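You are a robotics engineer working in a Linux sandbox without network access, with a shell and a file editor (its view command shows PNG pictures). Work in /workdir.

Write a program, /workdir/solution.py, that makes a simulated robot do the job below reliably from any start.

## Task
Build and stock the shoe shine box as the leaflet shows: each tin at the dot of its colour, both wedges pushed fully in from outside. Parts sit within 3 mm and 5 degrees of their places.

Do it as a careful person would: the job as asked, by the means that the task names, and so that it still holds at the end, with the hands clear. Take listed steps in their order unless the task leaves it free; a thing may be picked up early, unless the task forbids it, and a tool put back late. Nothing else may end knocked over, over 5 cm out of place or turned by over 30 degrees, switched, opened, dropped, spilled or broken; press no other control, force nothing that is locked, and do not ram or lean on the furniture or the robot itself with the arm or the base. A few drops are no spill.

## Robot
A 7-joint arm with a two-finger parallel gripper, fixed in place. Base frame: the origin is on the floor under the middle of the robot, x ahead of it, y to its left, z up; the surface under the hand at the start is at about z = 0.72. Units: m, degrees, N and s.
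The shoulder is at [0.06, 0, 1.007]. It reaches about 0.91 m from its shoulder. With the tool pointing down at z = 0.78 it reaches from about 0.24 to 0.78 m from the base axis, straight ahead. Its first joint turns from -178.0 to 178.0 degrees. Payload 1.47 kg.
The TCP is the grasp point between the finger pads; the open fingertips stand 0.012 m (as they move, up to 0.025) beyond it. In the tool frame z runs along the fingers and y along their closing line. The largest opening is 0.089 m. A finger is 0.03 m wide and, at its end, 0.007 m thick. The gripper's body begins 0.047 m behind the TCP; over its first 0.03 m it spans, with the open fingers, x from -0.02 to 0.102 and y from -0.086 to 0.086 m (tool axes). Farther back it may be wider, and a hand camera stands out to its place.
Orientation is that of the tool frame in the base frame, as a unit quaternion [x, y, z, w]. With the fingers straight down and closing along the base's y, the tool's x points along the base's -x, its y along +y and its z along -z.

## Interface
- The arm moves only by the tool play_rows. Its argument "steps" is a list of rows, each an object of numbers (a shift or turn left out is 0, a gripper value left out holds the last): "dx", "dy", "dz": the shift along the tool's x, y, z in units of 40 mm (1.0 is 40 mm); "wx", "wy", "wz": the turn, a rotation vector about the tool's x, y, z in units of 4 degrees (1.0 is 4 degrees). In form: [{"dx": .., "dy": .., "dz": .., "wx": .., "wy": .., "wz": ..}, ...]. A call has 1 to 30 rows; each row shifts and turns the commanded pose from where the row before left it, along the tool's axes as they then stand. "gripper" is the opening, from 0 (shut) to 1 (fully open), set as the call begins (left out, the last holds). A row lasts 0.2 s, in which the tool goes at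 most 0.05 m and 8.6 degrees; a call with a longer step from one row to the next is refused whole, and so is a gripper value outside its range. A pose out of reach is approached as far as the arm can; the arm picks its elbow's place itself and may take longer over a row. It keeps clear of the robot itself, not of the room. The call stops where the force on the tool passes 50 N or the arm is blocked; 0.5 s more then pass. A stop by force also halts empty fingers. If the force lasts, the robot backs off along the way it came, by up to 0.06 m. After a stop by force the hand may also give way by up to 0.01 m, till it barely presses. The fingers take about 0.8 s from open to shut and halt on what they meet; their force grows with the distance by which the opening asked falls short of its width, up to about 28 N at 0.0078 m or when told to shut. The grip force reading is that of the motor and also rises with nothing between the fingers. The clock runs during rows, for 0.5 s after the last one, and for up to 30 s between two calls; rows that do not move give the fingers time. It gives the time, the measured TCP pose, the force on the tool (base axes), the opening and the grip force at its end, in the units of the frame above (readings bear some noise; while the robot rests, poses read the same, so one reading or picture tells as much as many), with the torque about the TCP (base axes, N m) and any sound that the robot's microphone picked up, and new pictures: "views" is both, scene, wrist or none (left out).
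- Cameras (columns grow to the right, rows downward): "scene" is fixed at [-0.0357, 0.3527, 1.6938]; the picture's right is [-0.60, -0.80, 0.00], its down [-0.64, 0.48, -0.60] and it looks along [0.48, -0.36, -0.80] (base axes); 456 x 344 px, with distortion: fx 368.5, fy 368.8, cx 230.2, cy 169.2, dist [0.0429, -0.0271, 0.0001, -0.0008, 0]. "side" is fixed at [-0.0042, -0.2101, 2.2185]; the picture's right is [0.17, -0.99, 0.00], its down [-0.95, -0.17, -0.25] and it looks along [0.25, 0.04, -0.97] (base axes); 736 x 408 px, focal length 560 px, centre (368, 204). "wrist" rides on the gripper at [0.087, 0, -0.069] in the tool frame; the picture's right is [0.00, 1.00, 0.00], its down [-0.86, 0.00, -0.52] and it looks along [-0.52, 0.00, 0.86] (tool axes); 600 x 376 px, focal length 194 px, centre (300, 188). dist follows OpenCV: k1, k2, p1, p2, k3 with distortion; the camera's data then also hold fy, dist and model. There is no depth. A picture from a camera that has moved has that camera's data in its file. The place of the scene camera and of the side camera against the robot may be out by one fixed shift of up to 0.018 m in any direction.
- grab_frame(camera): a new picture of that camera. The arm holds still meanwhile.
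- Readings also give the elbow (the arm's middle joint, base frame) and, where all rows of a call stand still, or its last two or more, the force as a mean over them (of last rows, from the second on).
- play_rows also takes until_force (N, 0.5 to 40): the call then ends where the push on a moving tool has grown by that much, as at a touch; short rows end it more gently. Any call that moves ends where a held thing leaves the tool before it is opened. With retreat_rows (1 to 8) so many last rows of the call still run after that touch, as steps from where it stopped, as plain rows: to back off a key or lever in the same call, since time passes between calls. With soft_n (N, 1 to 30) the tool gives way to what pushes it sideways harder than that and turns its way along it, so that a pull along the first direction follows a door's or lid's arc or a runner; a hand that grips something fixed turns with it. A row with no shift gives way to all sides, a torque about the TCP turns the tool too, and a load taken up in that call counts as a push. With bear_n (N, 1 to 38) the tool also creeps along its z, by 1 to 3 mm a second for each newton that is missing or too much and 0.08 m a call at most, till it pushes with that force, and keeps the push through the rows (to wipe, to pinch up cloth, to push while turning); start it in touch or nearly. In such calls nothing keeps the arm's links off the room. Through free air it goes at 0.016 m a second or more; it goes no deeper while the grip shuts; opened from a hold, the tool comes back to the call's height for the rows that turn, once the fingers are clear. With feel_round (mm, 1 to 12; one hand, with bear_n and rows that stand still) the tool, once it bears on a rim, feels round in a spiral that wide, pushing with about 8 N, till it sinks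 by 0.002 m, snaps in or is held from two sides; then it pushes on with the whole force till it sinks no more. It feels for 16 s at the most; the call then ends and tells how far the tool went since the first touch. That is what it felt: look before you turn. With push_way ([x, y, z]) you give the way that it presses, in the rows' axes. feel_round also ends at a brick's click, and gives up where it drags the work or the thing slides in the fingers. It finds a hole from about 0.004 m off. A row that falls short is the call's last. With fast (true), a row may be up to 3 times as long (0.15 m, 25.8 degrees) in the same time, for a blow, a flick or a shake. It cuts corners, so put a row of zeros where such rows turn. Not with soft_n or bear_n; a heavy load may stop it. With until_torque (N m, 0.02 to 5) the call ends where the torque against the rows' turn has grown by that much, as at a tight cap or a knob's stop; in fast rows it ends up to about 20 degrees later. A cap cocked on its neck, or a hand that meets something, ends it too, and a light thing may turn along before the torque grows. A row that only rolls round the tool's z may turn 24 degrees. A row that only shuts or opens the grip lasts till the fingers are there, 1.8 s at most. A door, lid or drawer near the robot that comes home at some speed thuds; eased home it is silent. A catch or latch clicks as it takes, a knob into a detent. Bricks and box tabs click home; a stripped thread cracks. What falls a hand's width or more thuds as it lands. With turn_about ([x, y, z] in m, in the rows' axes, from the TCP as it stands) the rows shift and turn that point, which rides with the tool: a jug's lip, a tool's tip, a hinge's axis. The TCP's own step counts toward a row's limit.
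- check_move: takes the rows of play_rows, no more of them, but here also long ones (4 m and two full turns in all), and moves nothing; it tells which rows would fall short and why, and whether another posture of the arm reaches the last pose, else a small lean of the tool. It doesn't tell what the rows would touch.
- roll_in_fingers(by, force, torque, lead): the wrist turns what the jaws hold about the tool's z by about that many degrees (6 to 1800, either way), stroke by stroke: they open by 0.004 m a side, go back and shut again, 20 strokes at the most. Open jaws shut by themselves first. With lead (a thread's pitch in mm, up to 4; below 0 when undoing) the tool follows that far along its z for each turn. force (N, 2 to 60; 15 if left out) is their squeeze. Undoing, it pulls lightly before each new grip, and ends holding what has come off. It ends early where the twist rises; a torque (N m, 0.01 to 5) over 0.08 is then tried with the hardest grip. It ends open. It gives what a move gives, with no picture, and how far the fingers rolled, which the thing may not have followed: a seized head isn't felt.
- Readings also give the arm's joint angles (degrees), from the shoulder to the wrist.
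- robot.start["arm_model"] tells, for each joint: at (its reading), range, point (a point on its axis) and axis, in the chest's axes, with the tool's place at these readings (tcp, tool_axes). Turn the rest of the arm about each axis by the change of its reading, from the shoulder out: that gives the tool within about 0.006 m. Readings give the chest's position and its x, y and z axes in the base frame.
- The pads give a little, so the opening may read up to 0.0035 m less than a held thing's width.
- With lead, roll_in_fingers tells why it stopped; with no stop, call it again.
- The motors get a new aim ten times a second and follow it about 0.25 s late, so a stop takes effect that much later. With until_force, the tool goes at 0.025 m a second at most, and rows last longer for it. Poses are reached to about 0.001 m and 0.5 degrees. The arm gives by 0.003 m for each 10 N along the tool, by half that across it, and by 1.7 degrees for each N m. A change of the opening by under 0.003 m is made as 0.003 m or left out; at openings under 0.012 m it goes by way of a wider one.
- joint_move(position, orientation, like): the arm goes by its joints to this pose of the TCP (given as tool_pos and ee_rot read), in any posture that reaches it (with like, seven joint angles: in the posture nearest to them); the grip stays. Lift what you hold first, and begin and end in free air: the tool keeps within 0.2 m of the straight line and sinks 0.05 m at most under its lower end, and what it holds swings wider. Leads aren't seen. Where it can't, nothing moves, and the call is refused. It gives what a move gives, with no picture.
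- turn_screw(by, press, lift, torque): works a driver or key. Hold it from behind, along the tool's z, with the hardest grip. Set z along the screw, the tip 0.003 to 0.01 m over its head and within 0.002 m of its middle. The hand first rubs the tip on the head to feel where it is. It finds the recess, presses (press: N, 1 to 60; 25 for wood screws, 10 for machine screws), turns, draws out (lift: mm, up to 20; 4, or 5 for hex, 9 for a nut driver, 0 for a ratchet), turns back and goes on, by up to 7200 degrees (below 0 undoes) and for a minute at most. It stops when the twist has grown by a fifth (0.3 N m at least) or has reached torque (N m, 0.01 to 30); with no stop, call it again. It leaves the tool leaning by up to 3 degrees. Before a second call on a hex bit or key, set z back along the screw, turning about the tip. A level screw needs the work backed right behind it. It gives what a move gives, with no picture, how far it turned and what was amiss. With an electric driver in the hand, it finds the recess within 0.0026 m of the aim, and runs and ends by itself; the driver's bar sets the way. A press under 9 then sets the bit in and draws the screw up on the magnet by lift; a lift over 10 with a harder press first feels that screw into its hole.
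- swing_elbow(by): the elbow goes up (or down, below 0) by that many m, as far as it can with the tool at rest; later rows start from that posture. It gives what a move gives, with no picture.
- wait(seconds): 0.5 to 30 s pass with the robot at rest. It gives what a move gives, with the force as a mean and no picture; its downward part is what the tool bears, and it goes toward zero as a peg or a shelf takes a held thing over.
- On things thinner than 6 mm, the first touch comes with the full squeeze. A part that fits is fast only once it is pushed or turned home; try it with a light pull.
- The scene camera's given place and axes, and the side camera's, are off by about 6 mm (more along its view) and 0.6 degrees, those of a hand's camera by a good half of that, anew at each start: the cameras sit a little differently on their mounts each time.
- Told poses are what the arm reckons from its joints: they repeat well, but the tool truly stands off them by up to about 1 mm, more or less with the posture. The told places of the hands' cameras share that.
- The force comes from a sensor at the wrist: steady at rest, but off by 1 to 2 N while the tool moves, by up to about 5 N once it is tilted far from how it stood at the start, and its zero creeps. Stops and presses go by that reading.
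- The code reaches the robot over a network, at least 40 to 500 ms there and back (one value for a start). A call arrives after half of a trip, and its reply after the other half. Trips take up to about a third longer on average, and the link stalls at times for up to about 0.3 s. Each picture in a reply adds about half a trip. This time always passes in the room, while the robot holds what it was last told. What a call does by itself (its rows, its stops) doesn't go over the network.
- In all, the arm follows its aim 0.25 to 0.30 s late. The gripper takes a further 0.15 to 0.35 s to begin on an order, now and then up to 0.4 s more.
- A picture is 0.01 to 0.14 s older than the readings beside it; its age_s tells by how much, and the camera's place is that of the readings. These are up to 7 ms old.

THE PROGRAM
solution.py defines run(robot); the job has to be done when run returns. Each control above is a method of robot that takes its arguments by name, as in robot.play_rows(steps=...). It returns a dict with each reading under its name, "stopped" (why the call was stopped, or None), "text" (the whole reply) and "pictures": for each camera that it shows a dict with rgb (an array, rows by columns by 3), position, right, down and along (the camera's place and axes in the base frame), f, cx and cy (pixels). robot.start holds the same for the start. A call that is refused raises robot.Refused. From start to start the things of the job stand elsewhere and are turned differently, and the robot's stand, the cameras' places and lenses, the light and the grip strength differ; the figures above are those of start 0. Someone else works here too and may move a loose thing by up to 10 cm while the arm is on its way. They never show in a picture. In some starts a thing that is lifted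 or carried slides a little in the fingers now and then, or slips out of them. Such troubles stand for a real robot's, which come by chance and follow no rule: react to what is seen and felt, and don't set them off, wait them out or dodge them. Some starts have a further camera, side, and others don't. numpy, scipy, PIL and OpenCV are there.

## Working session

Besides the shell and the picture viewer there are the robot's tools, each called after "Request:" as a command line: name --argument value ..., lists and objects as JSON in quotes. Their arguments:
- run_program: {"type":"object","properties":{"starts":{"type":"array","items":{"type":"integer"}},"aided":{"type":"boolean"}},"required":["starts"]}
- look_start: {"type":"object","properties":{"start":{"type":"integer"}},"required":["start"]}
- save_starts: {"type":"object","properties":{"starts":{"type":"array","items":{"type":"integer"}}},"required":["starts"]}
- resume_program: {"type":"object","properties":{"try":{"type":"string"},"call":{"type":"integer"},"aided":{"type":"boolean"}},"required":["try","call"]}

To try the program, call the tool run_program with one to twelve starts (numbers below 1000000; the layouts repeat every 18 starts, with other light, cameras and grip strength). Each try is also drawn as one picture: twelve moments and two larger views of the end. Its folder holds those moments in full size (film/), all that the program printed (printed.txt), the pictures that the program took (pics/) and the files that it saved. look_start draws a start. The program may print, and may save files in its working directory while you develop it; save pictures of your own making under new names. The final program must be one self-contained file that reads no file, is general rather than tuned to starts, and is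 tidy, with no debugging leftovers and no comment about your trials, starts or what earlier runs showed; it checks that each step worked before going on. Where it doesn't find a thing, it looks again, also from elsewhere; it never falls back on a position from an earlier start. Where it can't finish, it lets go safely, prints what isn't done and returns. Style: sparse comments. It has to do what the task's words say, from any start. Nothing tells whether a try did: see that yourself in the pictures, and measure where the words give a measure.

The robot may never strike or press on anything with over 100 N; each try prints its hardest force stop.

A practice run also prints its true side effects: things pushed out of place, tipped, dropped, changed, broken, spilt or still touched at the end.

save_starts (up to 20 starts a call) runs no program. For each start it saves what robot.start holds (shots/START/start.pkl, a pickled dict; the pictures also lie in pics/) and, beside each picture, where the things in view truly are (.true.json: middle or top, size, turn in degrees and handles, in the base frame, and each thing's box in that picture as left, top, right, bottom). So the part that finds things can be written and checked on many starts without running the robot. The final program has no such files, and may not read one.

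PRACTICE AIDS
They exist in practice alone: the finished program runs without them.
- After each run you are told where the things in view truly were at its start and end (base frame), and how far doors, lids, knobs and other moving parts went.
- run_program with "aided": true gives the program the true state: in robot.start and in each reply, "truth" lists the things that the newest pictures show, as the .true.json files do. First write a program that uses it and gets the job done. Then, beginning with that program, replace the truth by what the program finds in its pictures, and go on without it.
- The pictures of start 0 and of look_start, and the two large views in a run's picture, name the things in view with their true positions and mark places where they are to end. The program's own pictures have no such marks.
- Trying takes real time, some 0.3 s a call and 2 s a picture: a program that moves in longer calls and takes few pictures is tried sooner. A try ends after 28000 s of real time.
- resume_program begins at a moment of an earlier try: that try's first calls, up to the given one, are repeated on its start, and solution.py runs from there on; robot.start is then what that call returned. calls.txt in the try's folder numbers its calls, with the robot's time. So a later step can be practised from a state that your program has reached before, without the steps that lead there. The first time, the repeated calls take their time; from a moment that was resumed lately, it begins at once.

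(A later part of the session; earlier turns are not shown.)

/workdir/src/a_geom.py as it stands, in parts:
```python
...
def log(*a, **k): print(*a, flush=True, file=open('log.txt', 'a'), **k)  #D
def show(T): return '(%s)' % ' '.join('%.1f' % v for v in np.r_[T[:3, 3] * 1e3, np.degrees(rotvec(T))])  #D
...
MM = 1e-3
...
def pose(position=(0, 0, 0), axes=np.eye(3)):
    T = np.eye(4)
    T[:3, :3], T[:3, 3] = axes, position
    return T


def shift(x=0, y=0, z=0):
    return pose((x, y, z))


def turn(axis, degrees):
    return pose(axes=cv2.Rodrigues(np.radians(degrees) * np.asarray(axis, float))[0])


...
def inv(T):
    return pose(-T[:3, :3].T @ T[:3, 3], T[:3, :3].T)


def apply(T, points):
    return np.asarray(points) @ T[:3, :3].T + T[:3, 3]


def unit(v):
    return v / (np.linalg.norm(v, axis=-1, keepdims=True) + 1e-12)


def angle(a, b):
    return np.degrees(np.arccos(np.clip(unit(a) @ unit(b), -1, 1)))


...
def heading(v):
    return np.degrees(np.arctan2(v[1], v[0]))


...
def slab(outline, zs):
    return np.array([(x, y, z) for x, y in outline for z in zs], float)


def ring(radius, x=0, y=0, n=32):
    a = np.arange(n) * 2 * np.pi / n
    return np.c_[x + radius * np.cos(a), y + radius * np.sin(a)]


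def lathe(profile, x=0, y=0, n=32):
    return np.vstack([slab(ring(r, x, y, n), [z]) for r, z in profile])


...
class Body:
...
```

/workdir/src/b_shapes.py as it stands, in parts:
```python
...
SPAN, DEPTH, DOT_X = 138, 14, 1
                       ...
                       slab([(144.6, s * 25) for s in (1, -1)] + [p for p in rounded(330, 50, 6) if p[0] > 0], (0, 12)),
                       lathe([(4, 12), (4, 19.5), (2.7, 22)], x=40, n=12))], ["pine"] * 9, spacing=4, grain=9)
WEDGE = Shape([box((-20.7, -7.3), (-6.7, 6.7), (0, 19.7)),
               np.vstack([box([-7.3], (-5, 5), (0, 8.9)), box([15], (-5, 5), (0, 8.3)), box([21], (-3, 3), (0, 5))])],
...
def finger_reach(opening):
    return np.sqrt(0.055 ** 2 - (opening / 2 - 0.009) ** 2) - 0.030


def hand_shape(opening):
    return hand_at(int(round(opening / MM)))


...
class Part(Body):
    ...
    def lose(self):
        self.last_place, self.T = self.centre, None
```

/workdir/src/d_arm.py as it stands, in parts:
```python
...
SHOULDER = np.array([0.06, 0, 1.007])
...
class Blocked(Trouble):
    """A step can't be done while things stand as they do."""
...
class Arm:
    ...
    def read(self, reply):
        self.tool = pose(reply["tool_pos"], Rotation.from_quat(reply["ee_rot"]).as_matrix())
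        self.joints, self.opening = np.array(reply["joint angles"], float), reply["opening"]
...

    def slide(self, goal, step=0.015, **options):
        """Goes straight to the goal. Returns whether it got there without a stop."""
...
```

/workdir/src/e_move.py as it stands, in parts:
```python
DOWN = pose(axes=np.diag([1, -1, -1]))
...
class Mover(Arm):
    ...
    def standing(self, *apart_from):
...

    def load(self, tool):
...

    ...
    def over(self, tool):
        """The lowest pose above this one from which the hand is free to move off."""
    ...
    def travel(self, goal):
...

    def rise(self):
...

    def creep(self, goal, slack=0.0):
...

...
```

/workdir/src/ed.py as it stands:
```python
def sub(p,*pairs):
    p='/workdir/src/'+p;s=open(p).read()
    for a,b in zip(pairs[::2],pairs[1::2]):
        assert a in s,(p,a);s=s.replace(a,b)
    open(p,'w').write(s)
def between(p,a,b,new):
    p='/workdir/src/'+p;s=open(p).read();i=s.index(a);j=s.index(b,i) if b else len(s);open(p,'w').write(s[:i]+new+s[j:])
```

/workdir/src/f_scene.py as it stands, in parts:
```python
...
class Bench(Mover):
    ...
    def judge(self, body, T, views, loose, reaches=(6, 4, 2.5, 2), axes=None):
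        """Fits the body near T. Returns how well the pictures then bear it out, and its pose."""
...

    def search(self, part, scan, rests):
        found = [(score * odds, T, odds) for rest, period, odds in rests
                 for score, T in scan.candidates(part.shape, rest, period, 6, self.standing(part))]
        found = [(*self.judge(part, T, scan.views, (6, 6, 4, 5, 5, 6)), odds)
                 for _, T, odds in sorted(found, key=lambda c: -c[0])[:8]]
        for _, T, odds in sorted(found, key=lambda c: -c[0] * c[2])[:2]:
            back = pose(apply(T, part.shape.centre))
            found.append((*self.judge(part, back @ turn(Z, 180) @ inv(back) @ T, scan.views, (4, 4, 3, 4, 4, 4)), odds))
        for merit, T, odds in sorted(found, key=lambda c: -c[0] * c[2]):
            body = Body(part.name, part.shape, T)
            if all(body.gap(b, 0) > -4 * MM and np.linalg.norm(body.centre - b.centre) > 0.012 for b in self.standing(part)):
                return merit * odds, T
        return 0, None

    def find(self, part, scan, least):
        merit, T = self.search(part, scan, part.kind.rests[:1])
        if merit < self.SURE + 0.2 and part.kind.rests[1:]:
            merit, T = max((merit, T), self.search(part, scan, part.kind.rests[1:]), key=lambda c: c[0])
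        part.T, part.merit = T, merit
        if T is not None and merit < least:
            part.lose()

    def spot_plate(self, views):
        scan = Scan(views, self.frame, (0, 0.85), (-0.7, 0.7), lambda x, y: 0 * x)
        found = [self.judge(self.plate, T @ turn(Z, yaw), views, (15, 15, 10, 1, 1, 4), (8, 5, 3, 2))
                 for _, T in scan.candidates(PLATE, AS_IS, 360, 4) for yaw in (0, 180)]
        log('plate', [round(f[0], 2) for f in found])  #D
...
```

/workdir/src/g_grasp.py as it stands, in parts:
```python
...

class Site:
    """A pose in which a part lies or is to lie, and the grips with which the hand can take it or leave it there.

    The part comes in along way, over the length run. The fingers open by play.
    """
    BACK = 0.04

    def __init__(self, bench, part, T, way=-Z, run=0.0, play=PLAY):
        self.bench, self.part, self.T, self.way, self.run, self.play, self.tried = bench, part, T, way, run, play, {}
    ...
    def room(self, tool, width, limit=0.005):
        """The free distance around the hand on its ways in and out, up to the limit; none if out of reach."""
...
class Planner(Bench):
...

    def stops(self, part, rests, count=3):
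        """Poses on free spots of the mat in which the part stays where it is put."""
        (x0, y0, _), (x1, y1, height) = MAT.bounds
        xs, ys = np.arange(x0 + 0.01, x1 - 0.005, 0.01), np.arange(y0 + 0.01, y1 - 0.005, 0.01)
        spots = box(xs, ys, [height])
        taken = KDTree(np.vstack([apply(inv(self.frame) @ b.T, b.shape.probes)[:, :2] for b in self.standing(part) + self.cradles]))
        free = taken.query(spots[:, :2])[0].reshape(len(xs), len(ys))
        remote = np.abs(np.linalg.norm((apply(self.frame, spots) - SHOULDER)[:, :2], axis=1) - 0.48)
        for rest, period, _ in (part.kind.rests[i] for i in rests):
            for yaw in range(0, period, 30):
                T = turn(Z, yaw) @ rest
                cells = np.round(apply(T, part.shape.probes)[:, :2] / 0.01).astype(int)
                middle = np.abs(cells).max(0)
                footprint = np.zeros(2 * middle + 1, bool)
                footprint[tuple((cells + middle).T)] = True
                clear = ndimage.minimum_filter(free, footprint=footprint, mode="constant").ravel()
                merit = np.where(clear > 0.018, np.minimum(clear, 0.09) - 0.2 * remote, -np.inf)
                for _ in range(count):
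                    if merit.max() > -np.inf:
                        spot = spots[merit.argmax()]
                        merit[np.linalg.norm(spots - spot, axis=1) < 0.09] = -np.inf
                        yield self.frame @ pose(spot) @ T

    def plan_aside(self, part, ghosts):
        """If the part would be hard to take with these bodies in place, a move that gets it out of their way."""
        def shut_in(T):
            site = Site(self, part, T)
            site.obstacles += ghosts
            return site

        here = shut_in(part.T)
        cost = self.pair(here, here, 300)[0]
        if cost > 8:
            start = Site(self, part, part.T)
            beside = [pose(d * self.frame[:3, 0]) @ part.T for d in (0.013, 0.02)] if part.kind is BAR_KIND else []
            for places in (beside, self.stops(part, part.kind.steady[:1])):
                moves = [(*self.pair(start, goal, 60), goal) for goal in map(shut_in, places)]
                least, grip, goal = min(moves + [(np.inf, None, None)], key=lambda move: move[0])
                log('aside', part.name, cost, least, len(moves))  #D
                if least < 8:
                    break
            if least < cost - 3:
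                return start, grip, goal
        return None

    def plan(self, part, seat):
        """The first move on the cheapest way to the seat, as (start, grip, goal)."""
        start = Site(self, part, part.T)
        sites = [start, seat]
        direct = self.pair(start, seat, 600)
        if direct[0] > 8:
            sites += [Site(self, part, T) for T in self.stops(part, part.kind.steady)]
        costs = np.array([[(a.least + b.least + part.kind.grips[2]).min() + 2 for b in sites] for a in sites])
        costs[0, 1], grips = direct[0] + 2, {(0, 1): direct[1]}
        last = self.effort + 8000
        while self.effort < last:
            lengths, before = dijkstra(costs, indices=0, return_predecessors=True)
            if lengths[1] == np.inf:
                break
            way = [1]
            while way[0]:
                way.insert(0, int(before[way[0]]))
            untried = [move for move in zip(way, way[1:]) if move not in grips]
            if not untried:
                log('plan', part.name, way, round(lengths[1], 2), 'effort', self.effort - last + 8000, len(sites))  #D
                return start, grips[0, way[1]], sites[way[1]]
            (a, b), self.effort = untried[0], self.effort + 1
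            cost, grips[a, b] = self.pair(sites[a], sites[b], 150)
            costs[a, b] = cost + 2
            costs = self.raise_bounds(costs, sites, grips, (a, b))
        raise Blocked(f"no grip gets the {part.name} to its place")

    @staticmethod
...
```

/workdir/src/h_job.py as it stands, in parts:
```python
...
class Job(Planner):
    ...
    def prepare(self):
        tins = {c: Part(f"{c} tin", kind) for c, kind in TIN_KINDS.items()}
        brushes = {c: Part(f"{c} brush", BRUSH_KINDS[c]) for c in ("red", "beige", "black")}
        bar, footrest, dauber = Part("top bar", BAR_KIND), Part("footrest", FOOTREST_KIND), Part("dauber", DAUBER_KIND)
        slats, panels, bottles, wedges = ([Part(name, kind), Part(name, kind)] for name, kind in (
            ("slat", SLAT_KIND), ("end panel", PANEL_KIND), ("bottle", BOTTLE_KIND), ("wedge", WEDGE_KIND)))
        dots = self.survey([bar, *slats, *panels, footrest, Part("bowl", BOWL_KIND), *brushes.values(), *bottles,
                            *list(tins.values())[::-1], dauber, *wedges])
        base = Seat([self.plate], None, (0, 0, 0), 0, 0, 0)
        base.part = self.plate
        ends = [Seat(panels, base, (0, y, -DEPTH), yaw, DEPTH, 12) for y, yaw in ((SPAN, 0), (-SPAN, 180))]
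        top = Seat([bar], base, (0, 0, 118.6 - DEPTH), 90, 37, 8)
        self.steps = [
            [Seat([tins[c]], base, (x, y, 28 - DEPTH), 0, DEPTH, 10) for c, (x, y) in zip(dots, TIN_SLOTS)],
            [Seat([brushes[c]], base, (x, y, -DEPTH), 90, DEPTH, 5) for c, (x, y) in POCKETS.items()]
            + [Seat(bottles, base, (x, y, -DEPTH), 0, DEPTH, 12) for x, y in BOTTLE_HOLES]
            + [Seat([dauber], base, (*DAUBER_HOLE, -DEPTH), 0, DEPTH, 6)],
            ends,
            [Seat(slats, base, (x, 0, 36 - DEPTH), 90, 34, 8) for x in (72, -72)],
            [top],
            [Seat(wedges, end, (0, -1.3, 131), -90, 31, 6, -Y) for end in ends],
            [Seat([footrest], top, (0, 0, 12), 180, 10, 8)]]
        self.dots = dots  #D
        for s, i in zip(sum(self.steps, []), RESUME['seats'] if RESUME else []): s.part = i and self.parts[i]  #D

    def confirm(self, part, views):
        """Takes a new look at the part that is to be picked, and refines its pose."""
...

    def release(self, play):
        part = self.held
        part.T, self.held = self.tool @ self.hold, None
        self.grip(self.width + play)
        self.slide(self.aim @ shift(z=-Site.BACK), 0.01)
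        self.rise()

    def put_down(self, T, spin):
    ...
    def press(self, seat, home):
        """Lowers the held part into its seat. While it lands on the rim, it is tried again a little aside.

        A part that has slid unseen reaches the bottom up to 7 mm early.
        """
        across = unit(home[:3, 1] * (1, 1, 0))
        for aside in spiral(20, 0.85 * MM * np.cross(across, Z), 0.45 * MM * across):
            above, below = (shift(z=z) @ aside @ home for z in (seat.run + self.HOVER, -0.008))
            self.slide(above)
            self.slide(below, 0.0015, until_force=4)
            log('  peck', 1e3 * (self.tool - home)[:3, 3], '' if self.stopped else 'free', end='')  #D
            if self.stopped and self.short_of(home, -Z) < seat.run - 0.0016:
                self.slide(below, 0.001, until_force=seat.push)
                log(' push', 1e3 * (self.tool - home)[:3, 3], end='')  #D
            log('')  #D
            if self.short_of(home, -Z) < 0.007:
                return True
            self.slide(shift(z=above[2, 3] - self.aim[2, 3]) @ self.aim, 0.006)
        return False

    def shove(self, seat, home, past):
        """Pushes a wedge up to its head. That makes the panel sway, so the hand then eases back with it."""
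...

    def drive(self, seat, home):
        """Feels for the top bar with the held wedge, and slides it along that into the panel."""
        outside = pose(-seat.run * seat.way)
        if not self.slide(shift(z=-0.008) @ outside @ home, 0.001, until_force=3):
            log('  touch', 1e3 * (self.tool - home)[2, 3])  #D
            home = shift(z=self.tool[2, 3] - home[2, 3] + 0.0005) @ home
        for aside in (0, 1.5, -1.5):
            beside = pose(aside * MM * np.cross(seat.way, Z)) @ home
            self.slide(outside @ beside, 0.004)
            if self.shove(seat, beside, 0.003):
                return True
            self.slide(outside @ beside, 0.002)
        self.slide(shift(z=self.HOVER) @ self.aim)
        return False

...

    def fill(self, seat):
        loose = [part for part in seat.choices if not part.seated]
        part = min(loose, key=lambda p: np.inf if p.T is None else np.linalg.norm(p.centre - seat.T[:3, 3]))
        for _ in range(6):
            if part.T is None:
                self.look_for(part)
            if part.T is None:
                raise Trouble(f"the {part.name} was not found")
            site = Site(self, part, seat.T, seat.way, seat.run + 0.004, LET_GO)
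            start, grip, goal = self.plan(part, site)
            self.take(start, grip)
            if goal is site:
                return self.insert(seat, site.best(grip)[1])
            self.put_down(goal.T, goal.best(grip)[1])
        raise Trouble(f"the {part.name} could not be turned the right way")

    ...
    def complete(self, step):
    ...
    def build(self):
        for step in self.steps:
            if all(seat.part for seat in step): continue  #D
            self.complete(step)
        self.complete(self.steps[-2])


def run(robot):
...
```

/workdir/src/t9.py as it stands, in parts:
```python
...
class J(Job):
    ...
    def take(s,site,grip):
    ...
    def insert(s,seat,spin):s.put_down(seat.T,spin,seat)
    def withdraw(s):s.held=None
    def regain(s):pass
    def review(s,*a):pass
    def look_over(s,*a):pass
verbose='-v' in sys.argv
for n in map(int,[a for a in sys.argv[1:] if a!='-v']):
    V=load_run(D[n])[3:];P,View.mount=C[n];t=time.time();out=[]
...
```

```bash
cd /workdir; cat > /tmp/e5.py <<'EOF'
exec(open('/workdir/src/ed.py').read())
sub('b_shapes.py','''lathe([(4, 12), (4, 19.5), (2.7, 22)], x=40, n=12))], ["pine"] * 9, spacing=4, grain=9)''',
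'''lathe([(4, 12), (4, 19.5), (2.7, 22)], x=40, n=12))], ["pine"] * 9,
            [slab(ring(4, x, n=16), [12]) for x in (40, -40)], spacing=4, grain=9, blurred=(7, 8))''')
sub('h_job.py','118.6 - DEPTH), 90, 37, 8)','119 - DEPTH), 90, 36, 8)','< seat.run - 0.0016:','< 0.88 * seat.run:','self.shove(seat, beside, 0.003)','self.shove(seat, beside, 0.002)',
'''            start, grip, goal = self.plan(part, site)
            self.take(start, grip)
''','''            move = self.plan(part, site)
            if move is None:
                self.push_clear(part)
                continue
            start, grip, goal = move
            self.take(start, grip)
''','''    def fill(self, seat):''','''    def push_clear(self, part):
        """Shoves a part that no grip fits into the open, with the shut fingers."""
        stroke = self.plan_push(part)
        if stroke is None:
            raise Blocked(f"no grip gets the {part.name} to its place")
        tool, way = stroke
        log('push clear', part.name, show(inv(self.frame) @ tool), way @ self.frame[:3, :3])  #D
        self.grip(0)
        self.travel(self.over(tool @ shift(z=-Site.BACK)))
        self.confirm(part, [])
        self.creep(tool @ shift(z=-Site.BACK))
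        self.creep(tool)
        self.slide(pose(way) @ tool, 0.003, until_force=5)
        self.slide(pose(-0.002 * unit(way)) @ self.aim)
        part.T = pose(way) @ part.T
        part.lose()
        self.back_off()

    def fill(self, seat):''','''        self.grip(self.width + play)
        self.slide(self.aim @ shift(z=-Site.BACK), 0.01)
        self.rise()
''','''        self.grip(self.width + play)
        self.back_off()
''','''    def release(self, play):''','''    def back_off(self):
        self.slide(self.aim @ shift(z=-Site.BACK), 0.01)
        self.rise()

    def release(self, play):''','''            self.complete(step)
        self.complete(self.steps[-2])''','''            self.complete(step)
            if step[0].sideways:
                self.nudge(step[0], 0.0008)  # pushing in the second wedge eases the first
        self.complete(self.steps[-2])''')
sub('g_grasp.py','''        raise Blocked(f"no grip gets the {part.name} to its place")
''','''        return None
''','''"""The first move on the cheapest way to the seat, as (start, grip, goal)."""''','''"""The first move on the cheapest way to the seat, as (start, grip, goal); None if there is no way."""''',
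'''        taken = KDTree(np.vstack([apply(inv(self.frame) @ b.T, b.shape.probes)[:, :2] for b in self.standing(part) + self.cradles]))
        free = taken.query(spots[:, :2])[0].reshape(len(xs), len(ys))
        remote = np.abs(np.linalg.norm((apply(self.frame, spots) - SHOULDER)[:, :2], axis=1) - 0.48)
''','''        places = apply(self.frame, spots)
        free = self.openness(part, places).reshape(len(xs), len(ys))
        remote = remoteness(places) + 0.3 * np.linalg.norm(places - part.centre, axis=1)
''','''    def stops(self, part, rests, count=3):''','''    def openness(self, part, points):
        """How far the points are from the other things, as seen from above."""
        taken = np.vstack([apply(b.T, b.shape.probes) for b in self.standing(part) + self.cradles])
        return KDTree(taken[:, :2]).query(points[..., :2])[0]

    def stops(self, part, rests, count=3):''','''class Site:''','''def remoteness(points):
    return np.abs(np.linalg.norm((points - SHOULDER)[..., :2], axis=-1) - 0.48)


class Site:''')
open('/workdir/src/g_grasp.py','a').write('''
    def shoves(self, site):
        """The shifts along the ground that are open to a part, best first."""
        part = site.part

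        def gap(way):
            return min(Body("", part.shape, pose(way + 2 * MM * Z) @ part.T).gap(b, MM) for b in site.obstacles)

        ways = np.array([apply(turn(Z, yaw), length * X) for yaw in range(0, 360, 20) for length in (0.025, 0.05)])
        clear = self.openness(part, apply(part.T, part.shape.probes[::4]) + ways[:, None])
        merit = np.minimum(clear, 0.06).mean(1) + np.minimum(clear, 0.04).min(1) - 0.1 * remoteness(part.centre + ways)
        limit = np.maximum(np.abs(apply(inv(self.frame), part.centre)), (0.15, 0.42, 1)) + 0.005
        return (way for way in ways[np.argsort(-merit)] if (np.abs(apply(inv(self.frame), part.centre + way)) < limit).all()
                and min(gap(share * way) for share in (0.2, 0.4, 0.6, 0.8, 1)) > min(0, gap(0 * way)) - MM)

    def plan_push(self, part):
        """A stroke of the shut fingers that gives the part more room, as the tool's first pose and its shift."""
        site = Site(self, part, part.T, play=0)
        for way in self.shoves(site):
            for lean, yaw, height in itertools.product((0, 20, -20, 40, -40), (0, 180, 90, -90), (3, 10)):
                tip = np.r_[part.centre[:2], part.bottom + (height + abs(lean) / 4) * MM]
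                tool = pose(tip) @ turn(Z, heading(way) + yaw) @ turn(Y, lean) @ DOWN @ shift(z=-finger_reach(0))
                for behind in np.arange(0.01, part.shape.radius + 0.04, 0.003):
                    start = pose(-behind * unit(way)) @ tool
                    if all(Body("hand", hand_shape(0), start @ shift(z=-back)).gap(part, 2 * MM) >= 2 * MM for back in (0, 0.02)):
                        if behind > 0.01 and all(site.room(pose(share * way) @ start, 0) > 1.2 * MM for share in (0, 1, 0.3, 0.6)):
                            return start, way
                        break
        return None
''')
between('f_scene.py','''            if all(body.gap(b, 0) > -4''','    def find(self','''            if all(body.gap(b, 0) > -4 * MM and np.linalg.norm(body.centre - b.centre) > 0.012 for b in self.standing(part)):
                merit, T = self.level(part, merit, T, scan.views)
                return merit * odds, T
        return 0, None

    def level(self, part, merit, T, views):
        """A part that seems to stand nearly upright is taken to do so, unless the pictures clearly say otherwise."""
        if angle(T[:3, 2], Z) < 25:
            centre = apply(T, part.shape.centre)
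            straight = pose(centre) @ turn(unit(np.cross(T[:3, 2], Z)), angle(T[:3, 2], Z)) @ pose(-centre) @ T
            other = self.judge(part, straight, views, (4, 4, 4, 0.2, 0.2, 4))
            if other[0] > merit - 0.08:
                return max(merit, other[0]), other[1]
        return merit, T

''')
sub('t9.py',"    def withdraw(s):s.held=None","""    def withdraw(s):s.held=None
    def nudge(s,*a):pass
    def push_clear(s,part):
        t=time.time();st=s.plan_push(part)
        if st is None:raise Blocked('no push')
        print('PUSH',part.name,show(inv(s.frame)@part.T),'tilt',round(angle(st[0][:3,2],-Z)),st[1]@s.frame[:3,:3],round(time.time()-t));part.T=pose(st[1]*.9)@part.T""")
EOF
python /tmp/e5.py; rm v/parts*.pkl; export OMP_NUM_THREADS=1 OPENBLAS_NUM_THREADS=1;(python src/t9.py 7 1 14 > /tmp/a.txt 2>&1 &  python src/t9.py 10 9 13 > /tmp/b.txt 2>&1; wait); cat /tmp/a.txt /tmp/b.txt | sed -E "s/\('([a-z ]+)', ([0-9.]+), (-?[0-9]+)\),?/\2:\3/g" | uniq | cut -c1-600; python - <<'EOF'
import pickle,numpy as np
for n in (7,1,14,10,9,13):print(n,[int(round(np.degrees(np.arccos(min(1,T[2,2]))))) for T in pickle.load(open(f'/workdir/v/parts{n}.pkl','rb'))])
EOF
```

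```text
found [0.8:1 0.85:1 0.77:1 0.73:1 0.68:1 0.9:0 0.79:0 0.67:0 0.9:1 0.87:1 0.92:1 0.87:1 0.71:2 0.6:1 0.76:2 0.64:2 0.56:1 0.87:1 0.79:1] ('black', 'brown', 'red', 'blue')
7 34 s 246 calls: blue tin tilt 30 c1.1 g0.0 -> 0; top bar tilt 0 c0.2 g1.9 -> 0 STOP; wedge tilt 0 c1.2 g3.9 -> 0 STOP
found [0.8:1 0.83:1 0.76:1 0.72:1 0.66:1 0.92:0 0.84:0 0.63:0 0.72:1 0.86:1 0.82:1 0.72:1 0.76:0 0.63:0 0.79:1 0.67:1 0.62:1 0.85:1 0.81:0] ('black', 'brown', 'red', 'blue')
1 38 s 254 calls: bottle tilt 32 c3.7 g3.2 -> 60 STOP; top bar tilt 0 c0.2 g0.3 -> 0 STOP; wedge tilt 0 c1.3 g2.0 -> 0 STOP
found [0.84:1 0.82:1 0.73:1 0.72:1 0.65:1 0.89:0 0.85:0 0.65:0 0.8:1 0.78:1 0.87:1 0.83:1 0.72:2 0.61:1 0.74:1 0.63:2 0.6:1 0.84:1 0.79:0] ('black', 'brown', 'red', 'blue')
14 31 s 248 calls: top bar tilt 0 c0.2 g0.3 -> 0 STOP; wedge tilt 15 c1.9 g1.0 -> 15 STOP
found [0.68:1 0.76:0 0.7:1 0.66:1 0.6:1 0.76:0 0.83:0 0.58:0 0.6:3 0.66:1 0.89:0 0.82:1 0.64:0 0.59:0 0.67:1 0.63:1 0.49:1 0.72:1 0.72:1] ('black', 'brown', 'red', 'blue')
Trying again: no push.
STOPPED no push
10 48 s 109 calls: 
found [0.83:1 0.85:1 0.76:1 0.73:1 0.68:1 0.93:0 0.91:0 0.61:0 0.81:2 0.85:1 0.93:1 0.83:1 0.73:1 0.63:1 0.76:0 0.64:1 0.61:1 0.85:1 0.74:1] ('black', 'brown', 'red', 'blue')
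9 39 s 266 calls: top bar tilt 0 c0.2 g0.3 -> 0 STOP; wedge tilt 0 c0.6 g3.2 -> 15 STOP; wedge tilt 30 c2.1 g3.2 -> 60 STOP
found [0.77:1 0.76:1 0.68:1 0.66:2 0.6:1 0.85:0 0.83:0 0.63:0 0.63:1 0.8:1 0.91:1 0.85:1 0.65:1 0.57:2 0.7:2 0.66:2 0.56:1 0.77:2 0.72:1] ('black', 'brown', 'red', 'blue')
13 30 s 231 calls: top bar tilt 0 c0.2 g0.3 -> 0 STOP
7 [0, 0, 0, 0, 0, 0, 0, 0, 0, 6, 0, 0, 0, 0, 0, 0, 0, 0, 0]
1 [0, 0, 0, 0, 0, 0, 0, 0, 8, 0, 0, 89, 0, 0, 0, 0, 0, 0, 0]
14 [0, 0, 0, 0, 0, 0, 0, 0, 0, 10, 0, 0, 0, 0, 0, 0, 0, 0, 0]
10 [0, 0, 0, 0, 0, 0, 0, 0, 84, 0, 0, 0, 0, 0, 0, 0, 0, 0, 0]
9 [0, 0, 0, 0, 0, 0, 0, 0, 0, 0, 0, 0, 0, 0, 0, 0, 0, 0, 90]
13 [0, 0, 0, 0, 0, 0, 0, 0, 0, 0, 0, 0, 0, 0, 0, 0, 0, 0, 0]
```

```bash
cd /workdir && wc -l src/*.py && ls runs | tail -20
```

```text
   229 src/a_geom.py
   175 src/b_shapes.py
    10 src/build.py
   253 src/c_see.py
    31 src/cal0.py
    54 src/cal1.py
   120 src/d_arm.py
    38 src/dev.py
   111 src/e_move.py
     7 src/ed.py
   185 src/f_scene.py
   195 src/g_grasp.py
   382 src/h_job.py
    12 src/lay.py
    18 src/mock.py
    15 src/mont.py
     6 src/o1.py
    14 src/t1.py
    16 src/t10.py
    20 src/t11.py
    13 src/t12.py
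    10 src/t13.py
    16 src/t14.py
     7 src/t15.py
    15 src/t16.py
    15 src/t2.py
    13 src/t3.py
    11 src/t4.py
    42 src/t5.py
    30 src/t6.py
    16 src/t7.py
    12 src/t8.py
    43 src/t9.py
    47 src/util.py
    28 src/x_base.py
    12 src/x_hand.py
    40 src/x_kin.py
    18 src/x_survey.py
    25 src/x_wedge.py
  2304 total
011_start13
012_start0
012_start13
013_start0
014_start37
014_start39
014_start40
014_start41
014_start42
014_start43
014_start50
014_start52
016_start57
016_start58
016_start60
016_start62
016_start63
016_start66
016_start69
016_start70
```

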